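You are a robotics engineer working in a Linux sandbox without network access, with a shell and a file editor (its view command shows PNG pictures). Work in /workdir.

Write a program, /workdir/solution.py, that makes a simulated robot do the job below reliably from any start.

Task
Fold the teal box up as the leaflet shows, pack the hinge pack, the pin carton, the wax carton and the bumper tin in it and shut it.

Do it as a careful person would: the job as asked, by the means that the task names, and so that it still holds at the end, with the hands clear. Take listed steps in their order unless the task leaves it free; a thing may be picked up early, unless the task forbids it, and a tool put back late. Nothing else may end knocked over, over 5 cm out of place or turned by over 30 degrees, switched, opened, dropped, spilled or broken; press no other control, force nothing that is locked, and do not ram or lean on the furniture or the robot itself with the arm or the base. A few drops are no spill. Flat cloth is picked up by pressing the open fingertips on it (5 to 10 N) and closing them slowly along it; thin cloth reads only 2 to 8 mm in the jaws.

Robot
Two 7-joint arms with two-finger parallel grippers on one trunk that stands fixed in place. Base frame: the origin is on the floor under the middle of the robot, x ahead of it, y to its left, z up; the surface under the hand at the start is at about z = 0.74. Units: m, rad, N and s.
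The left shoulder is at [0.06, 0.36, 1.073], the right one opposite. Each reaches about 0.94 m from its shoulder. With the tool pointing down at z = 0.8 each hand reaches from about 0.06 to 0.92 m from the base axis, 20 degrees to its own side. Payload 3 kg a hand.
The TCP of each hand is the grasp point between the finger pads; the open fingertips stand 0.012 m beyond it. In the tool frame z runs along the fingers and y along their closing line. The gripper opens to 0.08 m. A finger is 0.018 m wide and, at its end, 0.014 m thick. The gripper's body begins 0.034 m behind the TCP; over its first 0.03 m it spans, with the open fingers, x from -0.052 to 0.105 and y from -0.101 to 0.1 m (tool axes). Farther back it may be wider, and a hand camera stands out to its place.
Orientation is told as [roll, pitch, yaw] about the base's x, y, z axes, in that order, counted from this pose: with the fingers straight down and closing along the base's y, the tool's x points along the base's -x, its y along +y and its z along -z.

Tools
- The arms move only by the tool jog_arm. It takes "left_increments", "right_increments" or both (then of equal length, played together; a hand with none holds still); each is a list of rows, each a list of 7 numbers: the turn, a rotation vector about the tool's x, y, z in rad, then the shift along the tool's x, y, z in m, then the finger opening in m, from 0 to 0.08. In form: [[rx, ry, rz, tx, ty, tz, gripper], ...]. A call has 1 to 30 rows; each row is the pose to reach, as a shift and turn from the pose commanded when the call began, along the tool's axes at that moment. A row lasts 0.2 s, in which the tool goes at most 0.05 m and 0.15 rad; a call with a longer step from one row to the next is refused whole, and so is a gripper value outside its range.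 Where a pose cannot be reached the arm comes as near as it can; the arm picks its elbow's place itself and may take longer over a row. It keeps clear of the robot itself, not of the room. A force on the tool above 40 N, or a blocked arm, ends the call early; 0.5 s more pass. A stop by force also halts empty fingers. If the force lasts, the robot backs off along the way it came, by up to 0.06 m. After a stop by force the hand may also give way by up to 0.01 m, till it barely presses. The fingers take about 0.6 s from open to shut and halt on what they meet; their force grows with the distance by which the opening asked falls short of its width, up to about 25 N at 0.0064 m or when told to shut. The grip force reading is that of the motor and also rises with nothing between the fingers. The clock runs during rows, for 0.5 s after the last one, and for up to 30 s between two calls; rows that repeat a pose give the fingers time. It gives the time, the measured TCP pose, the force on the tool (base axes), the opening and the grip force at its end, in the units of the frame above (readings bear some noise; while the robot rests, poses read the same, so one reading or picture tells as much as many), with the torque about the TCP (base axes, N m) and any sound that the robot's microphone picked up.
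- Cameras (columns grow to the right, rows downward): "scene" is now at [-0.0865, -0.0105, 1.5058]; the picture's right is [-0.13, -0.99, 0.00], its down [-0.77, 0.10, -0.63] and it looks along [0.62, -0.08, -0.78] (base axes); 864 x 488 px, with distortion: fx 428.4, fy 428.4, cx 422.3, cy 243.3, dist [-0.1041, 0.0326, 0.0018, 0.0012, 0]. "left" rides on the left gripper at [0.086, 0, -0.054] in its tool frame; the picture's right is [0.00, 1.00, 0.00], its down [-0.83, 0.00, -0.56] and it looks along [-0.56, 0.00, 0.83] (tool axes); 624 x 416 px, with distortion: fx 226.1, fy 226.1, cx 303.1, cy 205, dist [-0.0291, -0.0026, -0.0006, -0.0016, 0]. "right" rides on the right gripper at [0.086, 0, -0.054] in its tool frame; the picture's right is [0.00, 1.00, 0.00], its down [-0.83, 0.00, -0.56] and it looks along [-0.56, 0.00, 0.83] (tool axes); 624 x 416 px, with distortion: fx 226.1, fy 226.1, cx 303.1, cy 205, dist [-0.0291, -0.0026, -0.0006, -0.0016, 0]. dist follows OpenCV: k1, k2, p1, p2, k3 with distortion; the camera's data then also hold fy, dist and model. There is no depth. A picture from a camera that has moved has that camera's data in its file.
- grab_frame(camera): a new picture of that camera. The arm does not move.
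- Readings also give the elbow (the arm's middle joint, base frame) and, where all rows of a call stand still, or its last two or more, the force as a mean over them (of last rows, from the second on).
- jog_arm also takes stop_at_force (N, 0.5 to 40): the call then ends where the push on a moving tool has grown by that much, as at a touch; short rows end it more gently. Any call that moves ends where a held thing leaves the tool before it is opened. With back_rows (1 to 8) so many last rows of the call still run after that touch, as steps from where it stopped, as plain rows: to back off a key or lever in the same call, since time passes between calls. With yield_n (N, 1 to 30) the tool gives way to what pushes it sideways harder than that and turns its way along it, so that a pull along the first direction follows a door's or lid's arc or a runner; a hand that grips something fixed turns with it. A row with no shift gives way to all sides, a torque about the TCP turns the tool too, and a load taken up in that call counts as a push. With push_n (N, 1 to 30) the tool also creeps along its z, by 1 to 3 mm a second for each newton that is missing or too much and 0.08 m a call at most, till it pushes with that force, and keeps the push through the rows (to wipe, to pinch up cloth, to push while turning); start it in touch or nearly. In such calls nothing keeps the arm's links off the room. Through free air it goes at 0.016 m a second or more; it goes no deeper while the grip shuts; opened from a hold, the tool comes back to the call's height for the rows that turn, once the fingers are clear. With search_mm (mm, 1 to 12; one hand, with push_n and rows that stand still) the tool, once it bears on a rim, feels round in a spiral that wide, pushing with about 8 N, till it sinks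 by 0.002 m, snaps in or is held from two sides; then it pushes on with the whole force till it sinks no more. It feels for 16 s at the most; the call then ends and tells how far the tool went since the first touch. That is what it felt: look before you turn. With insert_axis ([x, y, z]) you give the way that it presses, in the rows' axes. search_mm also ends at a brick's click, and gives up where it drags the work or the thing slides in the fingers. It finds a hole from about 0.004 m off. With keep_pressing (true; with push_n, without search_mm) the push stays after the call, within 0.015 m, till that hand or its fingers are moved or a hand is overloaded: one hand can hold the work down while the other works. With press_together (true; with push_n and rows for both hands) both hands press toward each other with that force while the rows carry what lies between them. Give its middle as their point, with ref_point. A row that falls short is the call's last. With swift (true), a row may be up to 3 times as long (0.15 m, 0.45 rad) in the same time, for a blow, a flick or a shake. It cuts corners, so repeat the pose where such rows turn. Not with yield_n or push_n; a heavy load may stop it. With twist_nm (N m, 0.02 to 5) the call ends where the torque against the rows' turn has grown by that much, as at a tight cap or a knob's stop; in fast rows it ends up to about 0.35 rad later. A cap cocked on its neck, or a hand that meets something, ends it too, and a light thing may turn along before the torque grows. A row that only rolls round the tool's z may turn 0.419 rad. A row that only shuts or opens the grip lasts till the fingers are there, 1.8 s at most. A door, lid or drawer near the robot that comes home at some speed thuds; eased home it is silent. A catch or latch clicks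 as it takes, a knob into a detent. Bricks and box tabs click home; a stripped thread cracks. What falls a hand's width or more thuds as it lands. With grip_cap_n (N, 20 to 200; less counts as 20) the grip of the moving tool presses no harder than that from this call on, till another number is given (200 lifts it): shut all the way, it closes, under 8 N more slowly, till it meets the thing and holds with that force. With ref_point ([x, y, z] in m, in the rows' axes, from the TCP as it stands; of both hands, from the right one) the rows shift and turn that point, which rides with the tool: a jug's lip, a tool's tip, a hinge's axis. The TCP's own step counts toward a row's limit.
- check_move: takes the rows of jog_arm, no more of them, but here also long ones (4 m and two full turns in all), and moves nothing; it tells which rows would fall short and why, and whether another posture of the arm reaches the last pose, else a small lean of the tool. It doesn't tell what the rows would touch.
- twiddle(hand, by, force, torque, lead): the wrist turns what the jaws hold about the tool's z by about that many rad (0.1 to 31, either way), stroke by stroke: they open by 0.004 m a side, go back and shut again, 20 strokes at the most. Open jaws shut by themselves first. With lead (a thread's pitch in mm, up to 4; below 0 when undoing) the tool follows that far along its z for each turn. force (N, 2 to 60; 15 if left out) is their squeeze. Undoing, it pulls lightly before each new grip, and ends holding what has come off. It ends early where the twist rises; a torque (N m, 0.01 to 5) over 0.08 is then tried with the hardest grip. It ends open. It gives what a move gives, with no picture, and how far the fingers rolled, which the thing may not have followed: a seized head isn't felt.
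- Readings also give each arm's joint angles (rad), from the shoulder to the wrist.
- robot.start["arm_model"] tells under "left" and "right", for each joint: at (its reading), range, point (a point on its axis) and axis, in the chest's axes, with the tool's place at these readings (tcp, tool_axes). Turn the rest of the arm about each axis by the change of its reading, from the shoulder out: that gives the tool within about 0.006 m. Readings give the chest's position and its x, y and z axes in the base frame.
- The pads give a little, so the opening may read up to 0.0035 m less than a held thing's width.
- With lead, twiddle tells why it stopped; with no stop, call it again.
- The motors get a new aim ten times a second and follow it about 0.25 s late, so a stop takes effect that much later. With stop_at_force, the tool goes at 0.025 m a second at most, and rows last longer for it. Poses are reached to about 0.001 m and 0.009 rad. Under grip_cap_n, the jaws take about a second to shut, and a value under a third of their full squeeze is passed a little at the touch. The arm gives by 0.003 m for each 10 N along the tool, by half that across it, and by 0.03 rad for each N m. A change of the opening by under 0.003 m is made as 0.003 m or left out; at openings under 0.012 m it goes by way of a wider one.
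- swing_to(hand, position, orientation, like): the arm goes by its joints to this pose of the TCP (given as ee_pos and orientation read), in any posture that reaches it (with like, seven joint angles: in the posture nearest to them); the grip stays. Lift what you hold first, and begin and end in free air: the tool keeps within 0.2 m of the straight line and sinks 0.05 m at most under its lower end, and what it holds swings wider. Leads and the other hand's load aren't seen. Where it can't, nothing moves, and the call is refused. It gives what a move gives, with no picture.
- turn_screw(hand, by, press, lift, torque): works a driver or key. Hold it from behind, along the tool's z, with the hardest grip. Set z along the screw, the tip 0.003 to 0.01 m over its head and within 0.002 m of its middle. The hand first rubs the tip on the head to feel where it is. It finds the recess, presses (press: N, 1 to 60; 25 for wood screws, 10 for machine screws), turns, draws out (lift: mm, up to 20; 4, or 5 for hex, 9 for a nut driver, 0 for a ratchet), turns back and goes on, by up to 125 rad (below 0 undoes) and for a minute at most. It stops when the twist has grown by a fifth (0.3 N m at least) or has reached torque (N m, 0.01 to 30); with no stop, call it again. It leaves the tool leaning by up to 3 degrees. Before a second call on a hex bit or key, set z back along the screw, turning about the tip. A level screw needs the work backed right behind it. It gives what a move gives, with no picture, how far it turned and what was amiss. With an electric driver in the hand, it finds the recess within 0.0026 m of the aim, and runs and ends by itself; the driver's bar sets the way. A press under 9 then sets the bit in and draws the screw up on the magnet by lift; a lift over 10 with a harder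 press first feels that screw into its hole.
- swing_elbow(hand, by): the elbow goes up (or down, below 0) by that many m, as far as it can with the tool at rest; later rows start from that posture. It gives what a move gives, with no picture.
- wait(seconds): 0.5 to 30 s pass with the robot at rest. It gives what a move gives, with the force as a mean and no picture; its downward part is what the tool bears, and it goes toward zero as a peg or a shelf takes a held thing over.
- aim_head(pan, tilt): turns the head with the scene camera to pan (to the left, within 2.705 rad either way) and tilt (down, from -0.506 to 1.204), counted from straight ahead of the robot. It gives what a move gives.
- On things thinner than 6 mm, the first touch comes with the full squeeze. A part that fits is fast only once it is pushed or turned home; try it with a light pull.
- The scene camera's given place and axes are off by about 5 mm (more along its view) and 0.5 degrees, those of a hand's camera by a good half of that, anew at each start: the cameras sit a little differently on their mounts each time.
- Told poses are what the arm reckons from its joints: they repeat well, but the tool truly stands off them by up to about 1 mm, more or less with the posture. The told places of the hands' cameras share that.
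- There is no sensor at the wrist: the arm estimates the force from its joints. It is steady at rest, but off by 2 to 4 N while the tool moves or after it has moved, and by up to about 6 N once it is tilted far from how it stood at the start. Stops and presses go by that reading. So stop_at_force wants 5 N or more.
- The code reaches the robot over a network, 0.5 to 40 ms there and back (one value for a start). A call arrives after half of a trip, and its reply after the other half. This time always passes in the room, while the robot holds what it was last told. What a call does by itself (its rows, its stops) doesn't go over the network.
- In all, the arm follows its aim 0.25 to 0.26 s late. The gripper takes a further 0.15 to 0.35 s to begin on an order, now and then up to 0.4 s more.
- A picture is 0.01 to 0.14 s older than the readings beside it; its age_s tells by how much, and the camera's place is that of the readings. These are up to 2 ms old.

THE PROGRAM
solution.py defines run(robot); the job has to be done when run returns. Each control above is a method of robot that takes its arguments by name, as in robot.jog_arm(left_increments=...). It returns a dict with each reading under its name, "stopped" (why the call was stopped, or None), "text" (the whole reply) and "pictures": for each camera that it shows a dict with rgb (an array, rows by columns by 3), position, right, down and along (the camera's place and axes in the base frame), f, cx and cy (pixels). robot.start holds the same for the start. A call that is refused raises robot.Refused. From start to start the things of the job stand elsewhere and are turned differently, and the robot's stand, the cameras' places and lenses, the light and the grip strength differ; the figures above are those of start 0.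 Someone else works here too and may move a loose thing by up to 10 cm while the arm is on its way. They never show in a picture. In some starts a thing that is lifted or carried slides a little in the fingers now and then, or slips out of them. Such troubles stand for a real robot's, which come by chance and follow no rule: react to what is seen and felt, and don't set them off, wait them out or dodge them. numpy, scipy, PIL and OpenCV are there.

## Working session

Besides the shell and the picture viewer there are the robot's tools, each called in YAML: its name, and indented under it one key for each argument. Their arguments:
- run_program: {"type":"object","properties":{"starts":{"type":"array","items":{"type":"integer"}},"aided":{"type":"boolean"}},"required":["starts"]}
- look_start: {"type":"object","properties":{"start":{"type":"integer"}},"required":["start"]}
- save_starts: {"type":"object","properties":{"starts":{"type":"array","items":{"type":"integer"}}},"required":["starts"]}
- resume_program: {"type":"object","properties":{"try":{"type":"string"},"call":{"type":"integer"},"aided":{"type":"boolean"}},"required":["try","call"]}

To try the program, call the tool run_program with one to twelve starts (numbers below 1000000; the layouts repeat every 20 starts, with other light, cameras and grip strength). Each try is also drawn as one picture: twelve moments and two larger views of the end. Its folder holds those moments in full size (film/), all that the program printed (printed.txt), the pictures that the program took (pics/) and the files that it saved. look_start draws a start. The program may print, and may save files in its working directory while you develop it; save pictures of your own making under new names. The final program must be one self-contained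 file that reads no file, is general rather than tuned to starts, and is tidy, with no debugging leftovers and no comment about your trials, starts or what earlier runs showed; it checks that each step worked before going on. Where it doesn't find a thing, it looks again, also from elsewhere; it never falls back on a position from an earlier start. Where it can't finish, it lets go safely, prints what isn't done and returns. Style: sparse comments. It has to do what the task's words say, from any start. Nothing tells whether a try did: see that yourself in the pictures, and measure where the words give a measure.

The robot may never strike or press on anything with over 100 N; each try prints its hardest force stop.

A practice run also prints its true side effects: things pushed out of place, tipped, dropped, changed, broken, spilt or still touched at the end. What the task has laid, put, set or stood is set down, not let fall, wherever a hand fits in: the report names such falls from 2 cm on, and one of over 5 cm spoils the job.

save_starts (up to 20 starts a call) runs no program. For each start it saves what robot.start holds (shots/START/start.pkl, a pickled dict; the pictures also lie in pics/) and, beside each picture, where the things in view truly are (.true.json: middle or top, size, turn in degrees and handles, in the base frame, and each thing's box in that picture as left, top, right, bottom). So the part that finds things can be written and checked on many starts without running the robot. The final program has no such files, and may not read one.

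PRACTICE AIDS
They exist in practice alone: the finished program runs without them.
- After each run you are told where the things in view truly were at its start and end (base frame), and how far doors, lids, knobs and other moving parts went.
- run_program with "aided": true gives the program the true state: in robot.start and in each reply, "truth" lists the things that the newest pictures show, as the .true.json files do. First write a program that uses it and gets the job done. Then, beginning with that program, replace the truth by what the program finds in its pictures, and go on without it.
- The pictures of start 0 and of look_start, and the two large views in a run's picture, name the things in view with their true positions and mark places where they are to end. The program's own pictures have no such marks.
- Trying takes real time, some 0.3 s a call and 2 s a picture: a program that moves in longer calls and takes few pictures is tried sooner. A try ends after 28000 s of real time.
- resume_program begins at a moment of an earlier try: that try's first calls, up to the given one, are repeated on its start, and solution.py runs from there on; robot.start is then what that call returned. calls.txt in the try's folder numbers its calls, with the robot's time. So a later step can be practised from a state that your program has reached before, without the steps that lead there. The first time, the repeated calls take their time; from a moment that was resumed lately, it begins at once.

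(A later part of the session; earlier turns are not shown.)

View /tmp/all0.png

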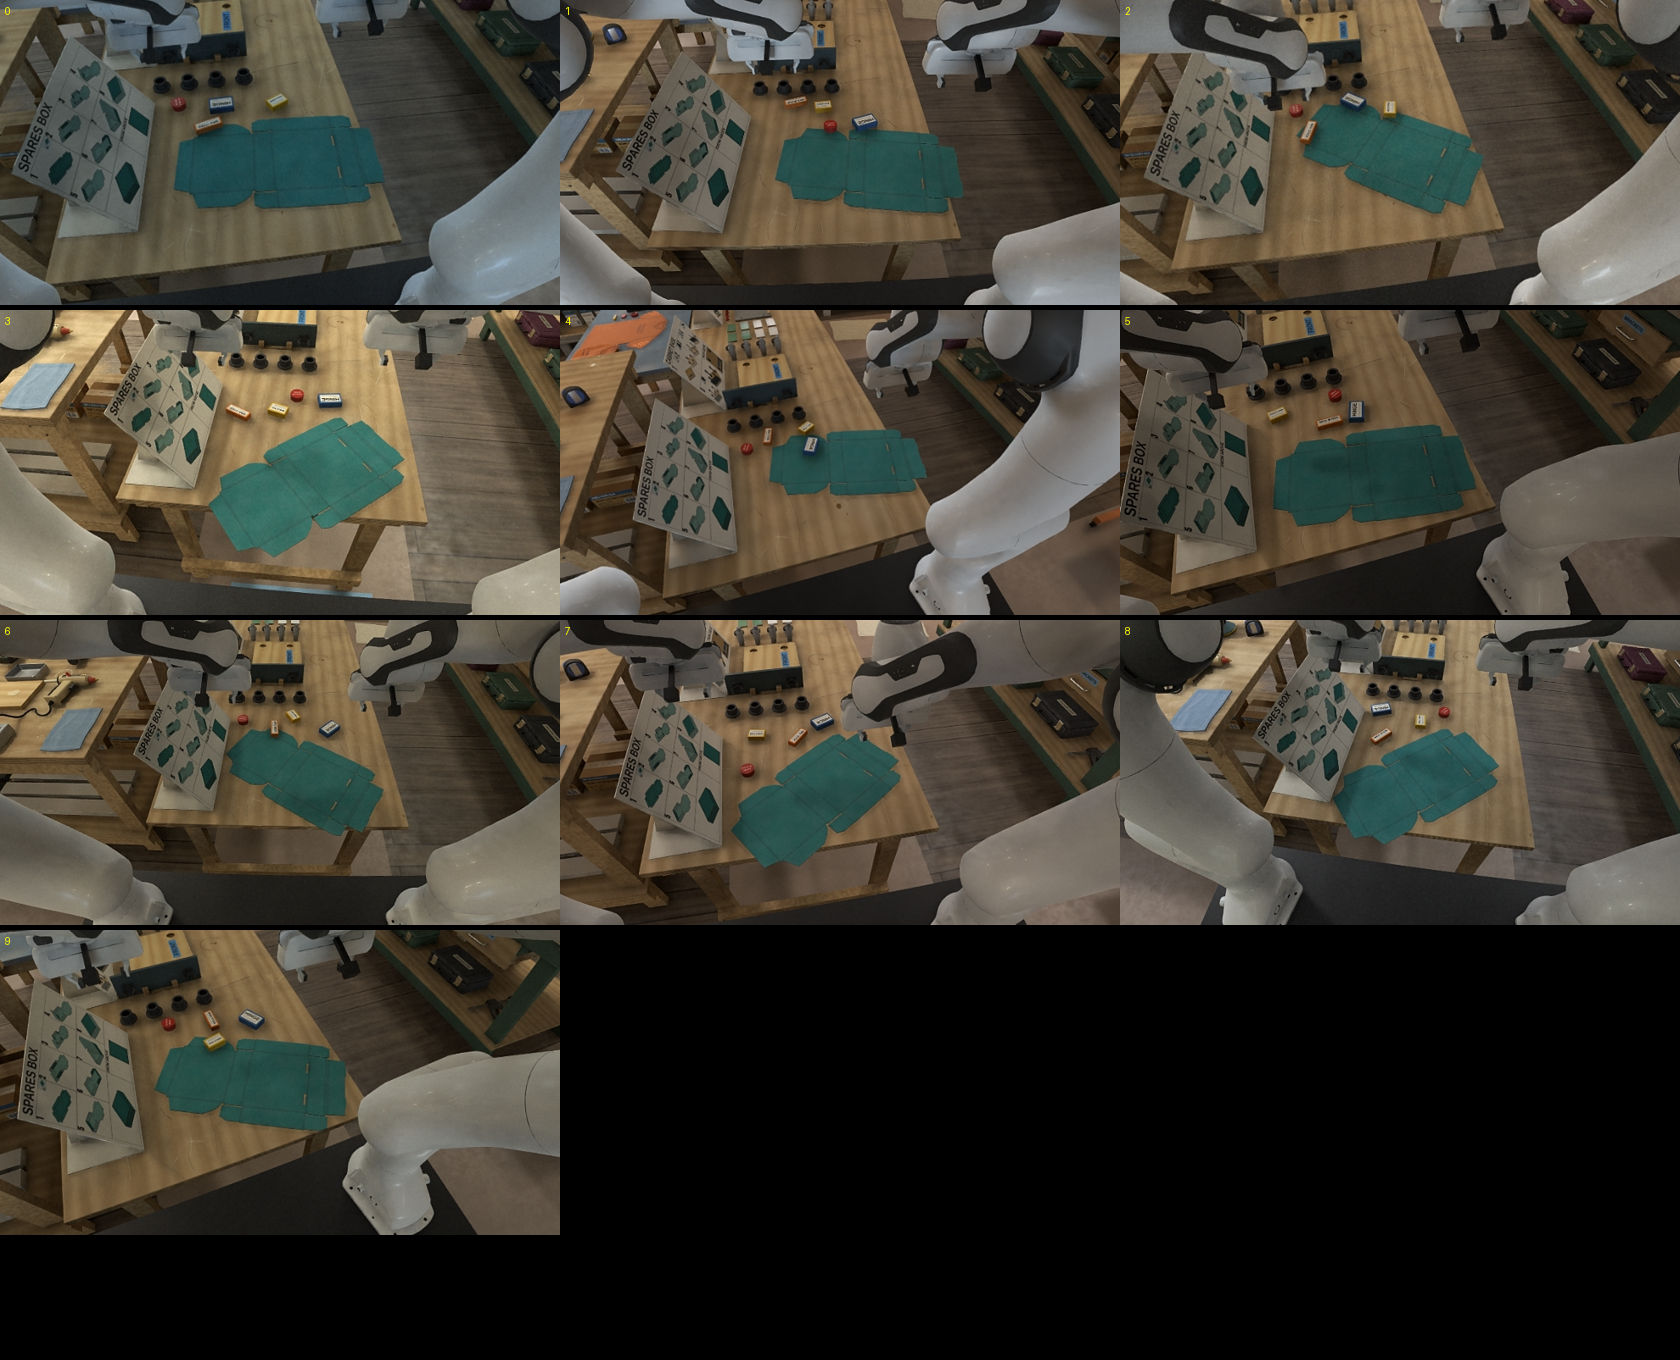

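View /tmp/all1.png

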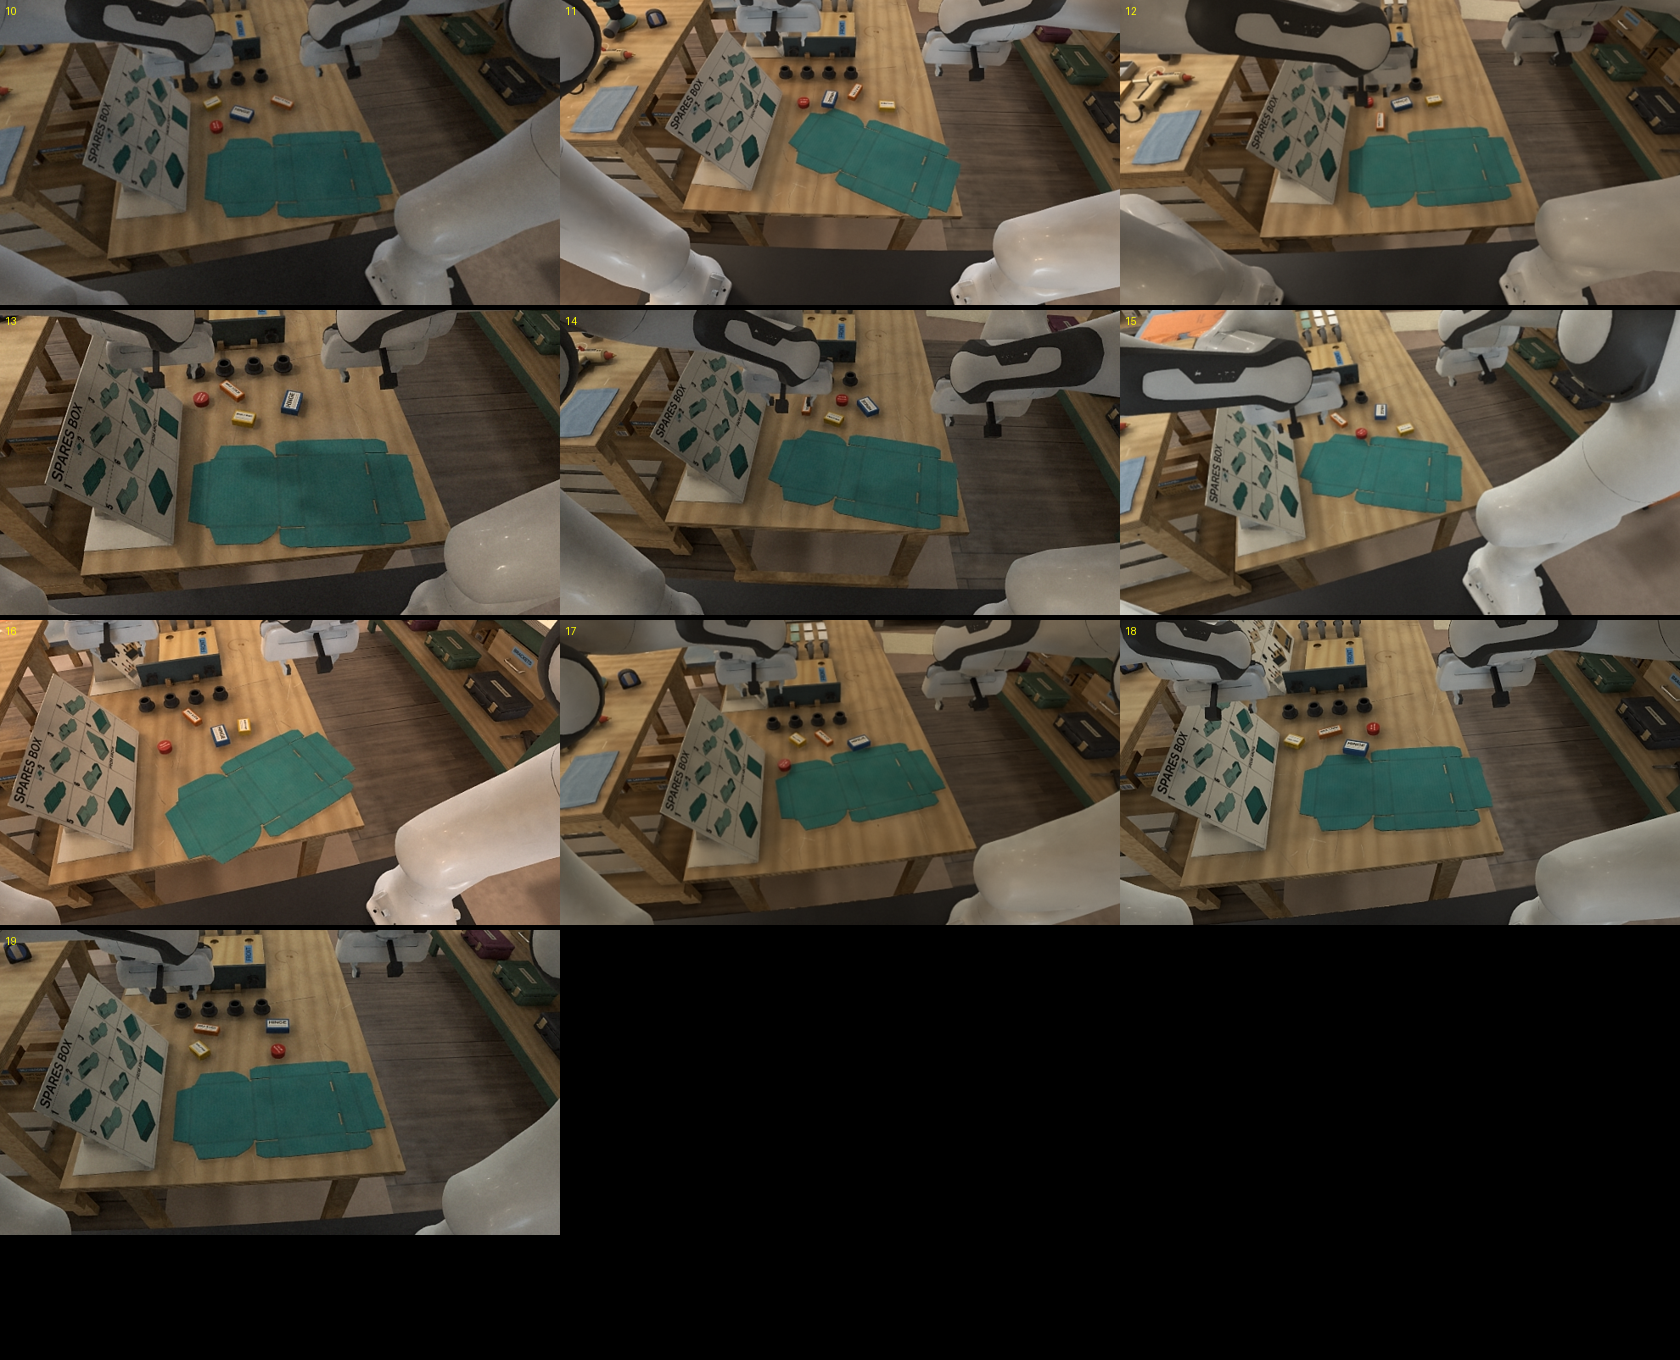

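```bash
cd /workdir; cat > /tmp/geo.py <<'E'
import json,pickle,numpy as np,collections
A=collections.defaultdict(list)
for s in range(20):
    T={}
    for c in ['scene','left','right']:
        for t in json.load(open(f'shots/{s}/pics/000_{c}.true.json'))['things']:
            T.setdefault(t['name'],t)
    b=T['teal box']; c=np.array(b['centre']); a=np.radians(b['yaw'])
    R=np.array([[np.cos(a),-np.sin(a),0],[np.sin(a),np.cos(a),0],[0,0,1]])
    for n,t in T.items():
        if 'pivot' in t and n.startswith('teal'):
            h=R.T@(np.array(t['handles'][0])-c) if 'handles' in t else np.zeros(3)
            A[n].append(np.r_[R.T@(np.array(t['centre'])-c),R.T@(np.array(t['pivot'])-c),R.T@np.array(t['axis']),h,t['now'],t['shut_open']])
np.set_printoptions(precision=4,suppress=True,linewidth=200)
for n,v in A.items():
    v=np.array(v); m=v.mean(0); print(n,len(v)); print('  centre',m[:3],'pivot',m[3:6],'axis',m[6:9],'handle',m[9:12],'now',m[12],v[:,12].min(),v[:,12].max(),m[13:], 'sd',v[:,:6].std(0).max())
E
python3 /tmp/geo.py
```

```text
teal box right lid wing 13
  centre [ 0.1109  0.2205 -0.0002] pivot [ 0.0921  0.2174 -0.0001] axis [ 0.0001 -0.9997  0.    ] handle [ 0.125   0.2318 -0.0002] now 0.0 0.0 0.0 [90.  0.] sd 0.0012339135160751283
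teal box lid flap 15
  centre [-0.0003  0.3187 -0.0001] pivot [-0.0003  0.2986 -0.0001] axis [1.0001 0.0015 0.    ] handle [-0.0003  0.3317 -0.0001] now 0.0 0.0 0.0 [90.  0.] sd 0.0015588874758910142
teal box right front ear 19
  centre [ 0.1212 -0.1123 -0.0002] pivot [ 0.1218 -0.0831 -0.0002] axis [-0.9996 -0.0012  0.    ] handle [ 0.1168 -0.1351 -0.0001] now 0.0 -0.0 -0.0 [90.  0.] sd 0.000727586582486701
teal box lid 14
  centre [-0.0002  0.2174 -0.0001] pivot [-0.0001  0.1356 -0.0001] axis [1.0001 0.0014 0.    ] handle [0. 0. 0.] now 0.0 0.0 0.0 [90.  0.] sd 0.0011536440727887127
teal box right side 16
  centre [ 0.1211  0.0001 -0.0002] pivot [ 0.0964  0.0002 -0.0001] axis [ 0.0008 -0.9992  0.    ] handle [0. 0. 0.] now 0.0 0.0 0.0 [90.  0.] sd 0.0006603960329975681
teal box front wall 19
  centre [-0.0001 -0.1112  0.    ] pivot [-0.0001 -0.0865  0.    ] axis [-0.9997 -0.0006  0.    ] handle [0. 0. 0.] now 0.0 -0.0 -0.0 [90.  0.] sd 0.0006831391133031001
teal box wall top 18
  centre [ 0.0001 -0.1391  0.    ] pivot [-0.0001 -0.1356  0.    ] axis [-0.9996 -0.0006  0.    ] handle [0. 0. 0.] now 0.0 -0.0 -0.0 [90.  0.] sd 0.0008395175374463607
teal box inner wall 18
  centre [-0.0001 -0.1667 -0.0001] pivot [-0.     -0.1425 -0.0001] axis [-0.9996 -0.0006  0.    ] handle [-0.     -0.1827 -0.0001] now 0.0 -0.0 -0.0 [90.  0.] sd 0.0008690285521503814
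teal box left front ear 10
  centre [-0.1208 -0.1125  0.0001] pivot [-0.1217 -0.0833  0.    ] axis [-0.9994 -0.0012  0.    ] handle [-0.1111 -0.1355  0.0001] now 0.0 0.0 0.0 [90.  0.] sd 0.0007565006813169512
teal box left lid wing 7
  centre [-0.1115  0.2204 -0.0001] pivot [-0.0923  0.2173 -0.0001] axis [-0.0009  0.9997  0.    ] handle [-0.1252  0.2315 -0.0001] now 0.0 0.0 0.0 [90.  0.] sd 0.001310368141370738
teal box left back ear 3
  centre [-0.1211  0.1108 -0.0003] pivot [-0.122   0.0837 -0.0003] axis [ 0.9972 -0.0015  0.    ] handle [-0.1114  0.1317 -0.0003] now 0.0 0.0 0.0 [90.  0.] sd 0.0010438805676265663
teal box back wall 5
  centre [-0.0002  0.1115 -0.0002] pivot [-0.0001  0.0867  0.    ] axis [0.9983 0.0015 0.    ] handle [0. 0. 0.] now 0.0 -0.0 -0.0 [90.  0.] sd 0.0008306944418094253
teal box left side 7
  centre [-0.1212 -0.0002 -0.0003] pivot [-0.0968 -0.0001 -0.0001] axis [-0.0037  0.9982  0.    ] handle [0. 0. 0.] now 0.0 0.0 0.0 [90.  0.] sd 0.0007426443230225307
teal box right back ear 8
  centre [0.1209 0.1109 0.    ] pivot [ 0.1216  0.0832 -0.0001] axis [0.9988 0.0005 0.    ] handle [0.1168 0.1319 0.    ] now 0.0 0.0 0.0 [90.  0.] sd 0.0006003315949134934
```

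look_start:
  start: 3

```text
clock: 0.0
left_ee_pos: [0.6109, 0.2418, 1.0004]
left_orientation: [0.0, 0.0, 0.0]
left_force: [0.0, 0.0, 0.0]
left_ft_torque: [0.0, 0.0, 0.0]
left_grip_width: 0.08
left_finger_force: 0.1
left_joint angles: [0.117, 0.126, 0.096, 2.103, -0.016, 0.915, 0.223]
left_elbow: [0.179, 0.338, 1.3759]
right_ee_pos: [0.5675, -0.2227, 1.0613]
right_orientation: [0.0, 0.0, 0.0]
right_force: [0.0, 0.0, 0.0]
right_ft_torque: [0.0, 0.0, 0.0]
right_grip_width: 0.08
right_finger_force: 0.0
right_joint angles: [0.18, -0.054, 0.084, 2.161, 0.005, 1.035, 0.26]
right_elbow: [0.1229, -0.342, 1.393]
chest position: [-0.0002, 0.0, 1.0729]
chest axes: [[1.0, 0.0004, 0.0], [-0.0004, 1.0, 0.0], [0.0, 0.0, 1.0]]
head pan, tilt: [0.087, 0.881]
pictures: runs/002_start3/pics/000_scene.png, runs/002_start3/pics/000_right.png, runs/002_start3/pics/000_left.png
```

```bash
mkdir -p /workdir/dev; cd /workdir; cat > dev/base.py <<'E'
import numpy as np
import cv2
from scipy.spatial.transform import Rotation as Rot

R0 = np.diag([-1.0, 1.0, -1.0])
def rz(a): return Rot.from_euler('z', a).as_matrix()
def rx(a): return Rot.from_euler('x', a).as_matrix()
def ry(a): return Rot.from_euler('y', a).as_matrix()
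D = np.pi / 180

class Rig:
    def __init__(s, robot):
        s.r = robot
        s.last = robot.start
        s.cmd = {h: s.pose(h) for h in ('left', 'right')}
        s.grip = {h: robot.start[h + '_grip_width'] for h in ('left', 'right')}
    def pose(s, h):
        return np.array(s.last[h + '_ee_pos']), Rot.from_euler('xyz', s.last[h + '_orientation']).as_matrix() @ R0
    def move(s, step=0.04, turn=0.13, hold=0, opts=None, **paths):
        """paths: hand -> list of (p, R, g)"""
        n = max(len(v) for v in paths.values())
        cur = {h: (*s.cmd[h], s.grip[h]) for h in paths}
        seq = {h: [] for h in paths}
        for i in range(n):
            tg = {}
            k = 1
            for h, v in paths.items():
                p, R, g = v[min(i, len(v) - 1)]
                p = cur[h][0] if p is None else np.array(p, float)
                R = cur[h][1] if R is None else R
                g = cur[h][2] if g is None else g
                tg[h] = (p, R, g)
                k = max(k, int(np.ceil(np.linalg.norm(p - cur[h][0]) / step - 1e-6)), int(np.ceil(Rot.from_matrix(cur[h][1].T @ R).magnitude() / turn - 1e-6)))
            for h in paths:
                w = Rot.from_matrix(cur[h][1].T @ tg[h][1]).as_rotvec()
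                for j in range(1, k + 1):
                    t = j / k
                    seq[h].append((cur[h][0] + t * (tg[h][0] - cur[h][0]), cur[h][1] @ Rot.from_rotvec(t * w).as_matrix(), cur[h][2] + t * (tg[h][2] - cur[h][2])))
                cur[h] = tg[h]
        for h in paths:
            seq[h] += [seq[h][-1]] * hold
        N = len(next(iter(seq.values())))
        for a in range(0, N, 30):
            kw = dict(opts or {})
            for h in paths:
                p0, Rc = s.cmd[h]
                kw[h + '_increments'] = [[*map(float, Rot.from_matrix(Rc.T @ R).as_rotvec()), *map(float, Rc.T @ (p - p0)), float(np.clip(g, 0, 0.08))] for p, R, g in seq[h][a:a + 30]]
            s.last = s.r.jog_arm(**kw)
            for h in paths:
                p, R, g = seq[h][a:a + 30][-1]
                s.cmd[h] = (p, R); s.grip[h] = g
            if s.last['stopped']:
                print('STOPPED', s.last['stopped'])
                for h in paths: s.cmd[h] = s.pose(h)
                return False
        return True
    def show(s, tag=''):
        o = tag
        for h in ('left', 'right'):
            p, R = s.pose(h)
            o += f" | {h[0]} p={np.round(p,4)} e={np.round((p-s.cmd[h][0])*1000,1)} r={np.degrees(Rot.from_matrix(R.T@s.cmd[h][1]).magnitude()):.1f} F={s.last[h+'_force']} g={s.last[h+'_grip_width']}"
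        print(o)
E
cat dev/base.py > solution.py; cat >> solution.py <<'E'

def run(robot):
    g = Rig(robot)
    g.move(left=[([0.35, 0.50, 1.15], R0, None)])
    print(g.last['text']); print(g.last.keys())
    c = np.array([0.526, 0.349, 0.873])
    n = np.array([0, -0.81, 0.586]); up = np.array([0, 0.586, 0.81])
    R = rx(20 * D) @ rz(90 * D) @ R0
    for dx, du, dist in [(0, 0, 0.26), (-0.11, 0.05, 0.17), (0.11, 0.05, 0.17), (0.11, -0.07, 0.17), (-0.11, -0.07, 0.17)]:
        cam = c + n * dist + up * du + np.array([dx, 0, 0])
        g.move(right=[(cam - R @ [0.086, 0, -0.054], R, 0.08)])
        g.show()
        robot.grab_frame(camera='right')
    for y in (0.05, -0.15, -0.3):
        R = ry(30 * D) @ R0
        cam = np.array([0.47, y, 0.97])
        g.move(right=[(cam - R @ [0.086, 0, -0.054], R, 0.08)])
        g.show()
        r = robot.grab_frame(camera='right')
    print(r['text'])
E
```

```text
(no output)
```

run_program:
  starts: [0]
  aided: true

```text
start 0: the program ran to its end; ended at 20 s after 17 calls; force stops 0; side effects: none; picture: runs/003_start0/film.png
truly, at the start (base frame, m): teal box middle [0.47, -0.166, 0.741], turned -4.0 degrees; hinge pack middle [0.689, 0.046, 0.75], turned 92.0 degrees; teal box inside top [0.47, -0.164, 0.743], turned -4.0 degrees; pin carton middle [0.678, -0.118, 0.75], turned -62.0 degrees; wax carton middle [0.612, 0.086, 0.752], turned 106.0 degrees; bumper tin middle [0.713, 0.173, 0.75], turned 8.0 degrees; leaflet middle [0.526, 0.349, 0.873], turned -2.0 degrees; teal box right lid wing middle [0.596, 0.046, 0.741], turned to -0.0 degrees (shut 90.0, open 0.0); teal box lid flap middle [0.492, 0.152, 0.741], turned to 0.0 degrees (shut 90.0, open 0.0); leg socket middle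 [0.795, 0.142, 0.76], turned 0.0 degrees; teal box right front ear middle [0.583, -0.286, 0.741], turned to 0.0 degrees (shut 90.0, open 0.0); leg socket middle [0.795, 0.228, 0.76], turned 0.0 degrees; leg socket middle [0.795, 0.056, 0.76], turned 0.0 degrees; teal box lid middle [0.485, 0.051, 0.741], turned to 0.0 degrees (shut 90.0, open 0.0); teal box right side middle [0.591, -0.174, 0.741], turned to 0.0 degrees (shut 90.0, open 0.0); teal box front wall middle [0.462, -0.277, 0.741], turned to -0.0 degrees (shut 90.0, open 0.0)
truly, at the end (base frame, m): teal box middle [0.47, -0.166, 0.741], turned -4.0 degrees; hinge pack middle [0.689, 0.046, 0.75], turned 92.0 degrees; teal box inside top [0.47, -0.164, 0.743], turned -4.0 degrees; pin carton middle [0.678, -0.118, 0.75], turned -62.0 degrees; wax carton middle [0.612, 0.086, 0.752], turned 106.0 degrees; bumper tin middle [0.713, 0.173, 0.75], turned 8.0 degrees; teal box wall top middle [0.46, -0.305, 0.741], turned to -0.0 degrees (shut 90.0, open 0.0); teal box front wall middle [0.462, -0.277, 0.741], turned to -0.0 degrees (shut 90.0, open 0.0); teal box inner wall middle [0.458, -0.332, 0.741], turned to -0.0 degrees (shut 90.0, open 0.0); teal box left front ear middle [0.341, -0.27, 0.741], turned to -0.0 degrees (shut 90.0, open 0.0); teal box right front ear middle [0.583, -0.286, 0.741], turned to 0.0 degrees (shut 90.0, open 0.0); teal box left side middle [0.349, -0.157, 0.741], turned to -0.0 degrees (shut 90.0, open 0.0); teal box right side middle [0.591, -0.174, 0.741], turned to 0.0 degrees (shut 90.0, open 0.0); teal box back wall middle [0.478, -0.055, 0.741], turned to -0.0 degrees (shut 90.0, open 0.0); teal box left back ear middle [0.357, -0.047, 0.741], turned to 0.0 degrees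 (shut 90.0, open 0.0); teal box right back ear middle [0.598, -0.064, 0.741], turned to 0.0 degrees (shut 90.0, open 0.0)
truly, parts that move: teal box right lid wing turns from 90 (shut) to 0 (open) degrees: -0 at the start, -0 to -0 on the way, -0 at the end; teal box lid flap turns from 90 (shut) to 0 (open) degrees: 0 at the start, 0 to 0 on the way, 0 at the end; teal box right front ear turns from 90 (shut) to 0 (open) degrees: 0 at the start, 0 to 0 on the way, 0 at the end; teal box lid turns from 90 (shut) to 0 (open) degrees: 0 at the start, 0 to 0 on the way, 0 at the end; teal box right side turns from 90 (shut) to 0 (open) degrees: 0 at the start, 0 to 0 on the way, 0 at the end; teal box front wall turns from 90 (shut) to 0 (open) degrees: -0 at the start, -0 to -0 on the way, -0 at the end; teal box wall top turns from 90 (shut) to 0 (open) degrees: -0 at the start, -0 to -0 on the way, -0 at the end; teal box inner wall turns from 90 (shut) to 0 (open) degrees: -0 at the start, -0 to -0 on the way, -0 at the end
: [1.2, 0.1, -1.1]
left_ft_torque: [0.18, 0.08, -0.08]
left_grip_width: 0.08
left_finger_force: 0.1
left_joint angles: [-0.086, -0.801, -0.281, 2.548, -0.199, 1.377, -0.246]
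left_elbow: [-0.1129, 0.3679, 1.3499]
right_ee_pos: [0.6078, -0.2973, 1.028]
right_orientation: [0.0, 0.0, 0.0]
right_force: [-0.5, 0.6, -2.4]
right_ft_torque: [-0.09, -0.21, -0.09]
right_grip_width: 0.08
right_finger_force: 0.2
right_joint angles: [0.098, 0.054, 0.017, 2.115, -0.002, 0.97, 0.115]
right_elbow: [0.159, -0.349, 1.3839]
left joints allow a turn about the tool's z of: [4.363, -3.665]
chest position: [0.0002, -0.0002, 1.073]
chest axes: [[1.0, 0.0001, -0.0001], [-0.0001, 1.0, 0.0001], [0.0001, -0.0001, 1.0]]
head pan, tilt: [-0.134, 0.892]
dict_keys(['stopped', 'text', 'clock', 'left_ee_pos', 'left_orientation', 'left_force', 'left_ft_torque', 'left_grip_width', 'left_finger_force', 'left_joint angles', 'left_elbow', 'right_ee_pos', 'right_orientation', 'right_force', 'right_ft_torque', 'right_grip_width', 'right_finger_force', 'right_joint angles', 'right_elbow', "left joints allow a turn about the tool's z of", 'chest position', 'chest axes', 'head pan, tilt', 'truth', 'pictures'])
 | l p=[0.3497 0.4996 1.1496] e=[-0.3 -0.4 -0.4] r=0.1 F=[0.4, 0.8, 0.5] g=0.08 | r p=[0.5265 0.2379 1.0043] e=[0.5 0.2 0.3] r=0.3 F=[-0.6, 0.4, -0.1] g=0.08
 | l p=[0.3499 0.4998 1.1494] e=[-0.1 -0.2 -0.6] r=0.0 F=[0.9, 1.0, 0.3] g=0.08 | r p=[0.4165 0.3397 0.9916] e=[ 0.5 -0.2 -0.2] r=0.3 F=[1.4, -1.3, 0.7] g=0.08
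 | l p=[0.3503 0.4999 1.1495] e=[ 0.3 -0.1 -0.5] r=0.0 F=[0.1, -0.3, -0.6] g=0.08 | r p=[0.5515 0.3399 0.9911] e=[-84.5   0.   -0.7] r=0.2 F=[-0.3, -0.6, -0.1] g=0.08
 | l p=[0.3504 0.4999 1.1494] e=[ 0.4 -0.1 -0.6] r=0.0 F=[1.2, 0.6, 0.4] g=0.08 | r p=[0.552  0.2691 0.8948] e=[-84.   -0.5   0.2] r=0.2 F=[0.4, 2.2, 0.6] g=0.08
 | l p=[0.3501 0.5    1.1495] e=[ 0.1  0.  -0.5] r=0.0 F=[0.6, 0.0, -0.2] g=0.08 | r p=[0.3325 0.2693 0.8943] e=[-83.5  -0.3  -0.3] r=0.2 F=[0.0, 0.4, 0.4] g=0.08
 | l p=[0.35   0.5001 1.1495] e=[ 0.   0.1 -0.5] r=0.0 F=[-0.7, -0.3, -0.9] g=0.08 | r p=[0.4338 0.0497 0.8803] e=[-83.7  -0.3   0.1] r=0.3 F=[0.1, 1.7, 0.6] g=0.08
 | l p=[0.3499 0.5001 1.1497] e=[-0.1  0.1 -0.3] r=0.0 F=[0.6, 0.4, 0.7] g=0.08 | r p=[ 0.4339 -0.1496  0.8801] e=[-83.6   0.4  -0.1] r=0.2 F=[0.1, 0.7, -1.0] g=0.08
 | l p=[0.35   0.5001 1.1496] e=[ 0.   0.1 -0.4] r=0.0 F=[-0.6, -1.7, -0.8] g=0.08 | r p=[ 0.4337 -0.2994  0.8802] e=[-83.8   0.6  -0. ] r=0.4 F=[0.4, 3.1, 0.2] g=0.08
taken
```

```bash
cd /workdir; ls runs/003_start0 runs/003_start0/pics; cat runs/003_start0/calls.txt; head -20 runs/003_start0/printed.txt
```

```text
runs/003_start0:
calls.txt
film
film.png
pics
printed.txt
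solution.py

runs/003_start0/pics:
000_left.json
000_left.png
000_right.json
000_right.png
000_scene.json
000_scene.png
004_right.json
004_right.png
006_right.json
006_right.png
008_right.json
008_right.png
010_right.json
010_right.png
013_right.json
013_right.png
015_right.json
015_right.png
018_right.json
018_right.png
020_right.json
020_right.png
1 3.0 s jog_arm
2 6.3 s jog_arm
3 6.3 s grab_frame
4 7.6 s jog_arm
5 7.6 s grab_frame
6 9.1 s jog_arm
7 9.1 s grab_frame
8 10.8 s jog_arm
9 10.8 s grab_frame
10 13.3 s jog_arm
11 13.3 s grab_frame
12 16.6 s jog_arm
13 16.6 s grab_frame
14 18.9 s jog_arm
15 18.9 s grab_frame
16 20.2 s jog_arm
17 20.2 s grab_frame
clock: 3.0
left_ee_pos: [0.3494, 0.4997, 1.1492]
left_orientation: [-0.004, -0.003, 0.0]
left_force: [1.2, 0.1, -1.1]
left_ft_torque: [0.18, 0.08, -0.08]
left_grip_width: 0.08
left_finger_force: 0.1
left_joint angles: [-0.086, -0.801, -0.281, 2.548, -0.199, 1.377, -0.246]
left_elbow: [-0.1129, 0.3679, 1.3499]
right_ee_pos: [0.6078, -0.2973, 1.028]
right_orientation: [0.0, 0.0, 0.0]
right_force: [-0.5, 0.6, -2.4]
right_ft_torque: [-0.09, -0.21, -0.09]
right_grip_width: 0.08
right_finger_force: 0.2
right_joint angles: [0.098, 0.054, 0.017, 2.115, -0.002, 0.97, 0.115]
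right_elbow: [0.159, -0.349, 1.3839]
left joints allow a turn about the tool's z of: [4.363, -3.665]
chest position: [0.0002, -0.0002, 1.073]
chest axes: [[1.0, 0.0001, -0.0001], [-0.0001, 1.0, 0.0001], [0.0001, -0.0001, 1.0]]
```

View /workdir/runs/003_start0/film.png

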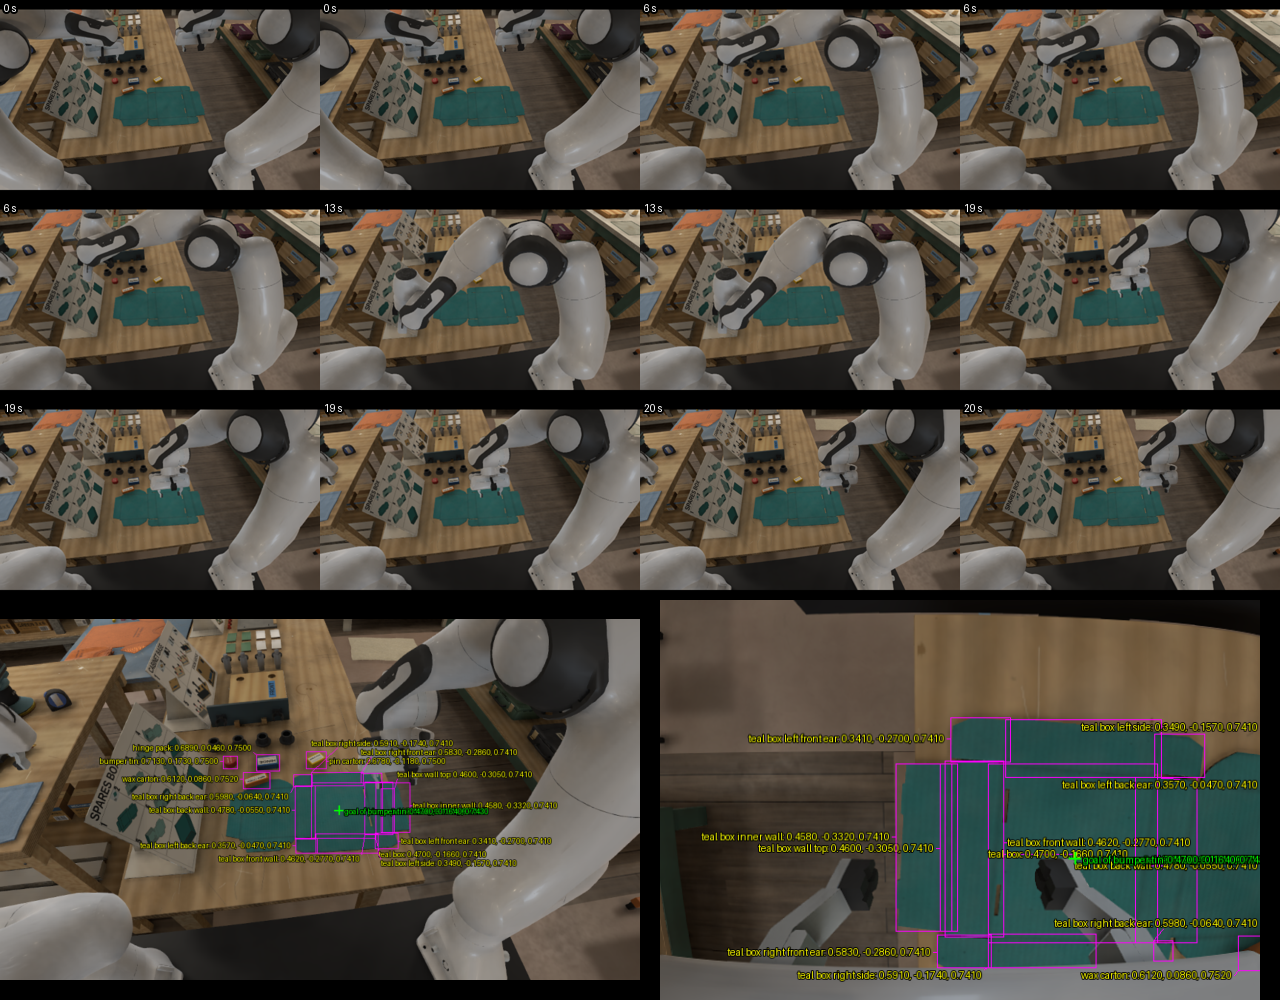

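```bash
cd /workdir; python3 -c "
from PIL import Image
for n in ['004','006','008','010','013','015','018','020']:
    im=Image.open(f'runs/003_start0/pics/{n}_right.png').rotate(180).resize((1560,1040),Image.LANCZOS); im.save(f'/tmp/l{n}.png')
"
```

```text
(no output)
```

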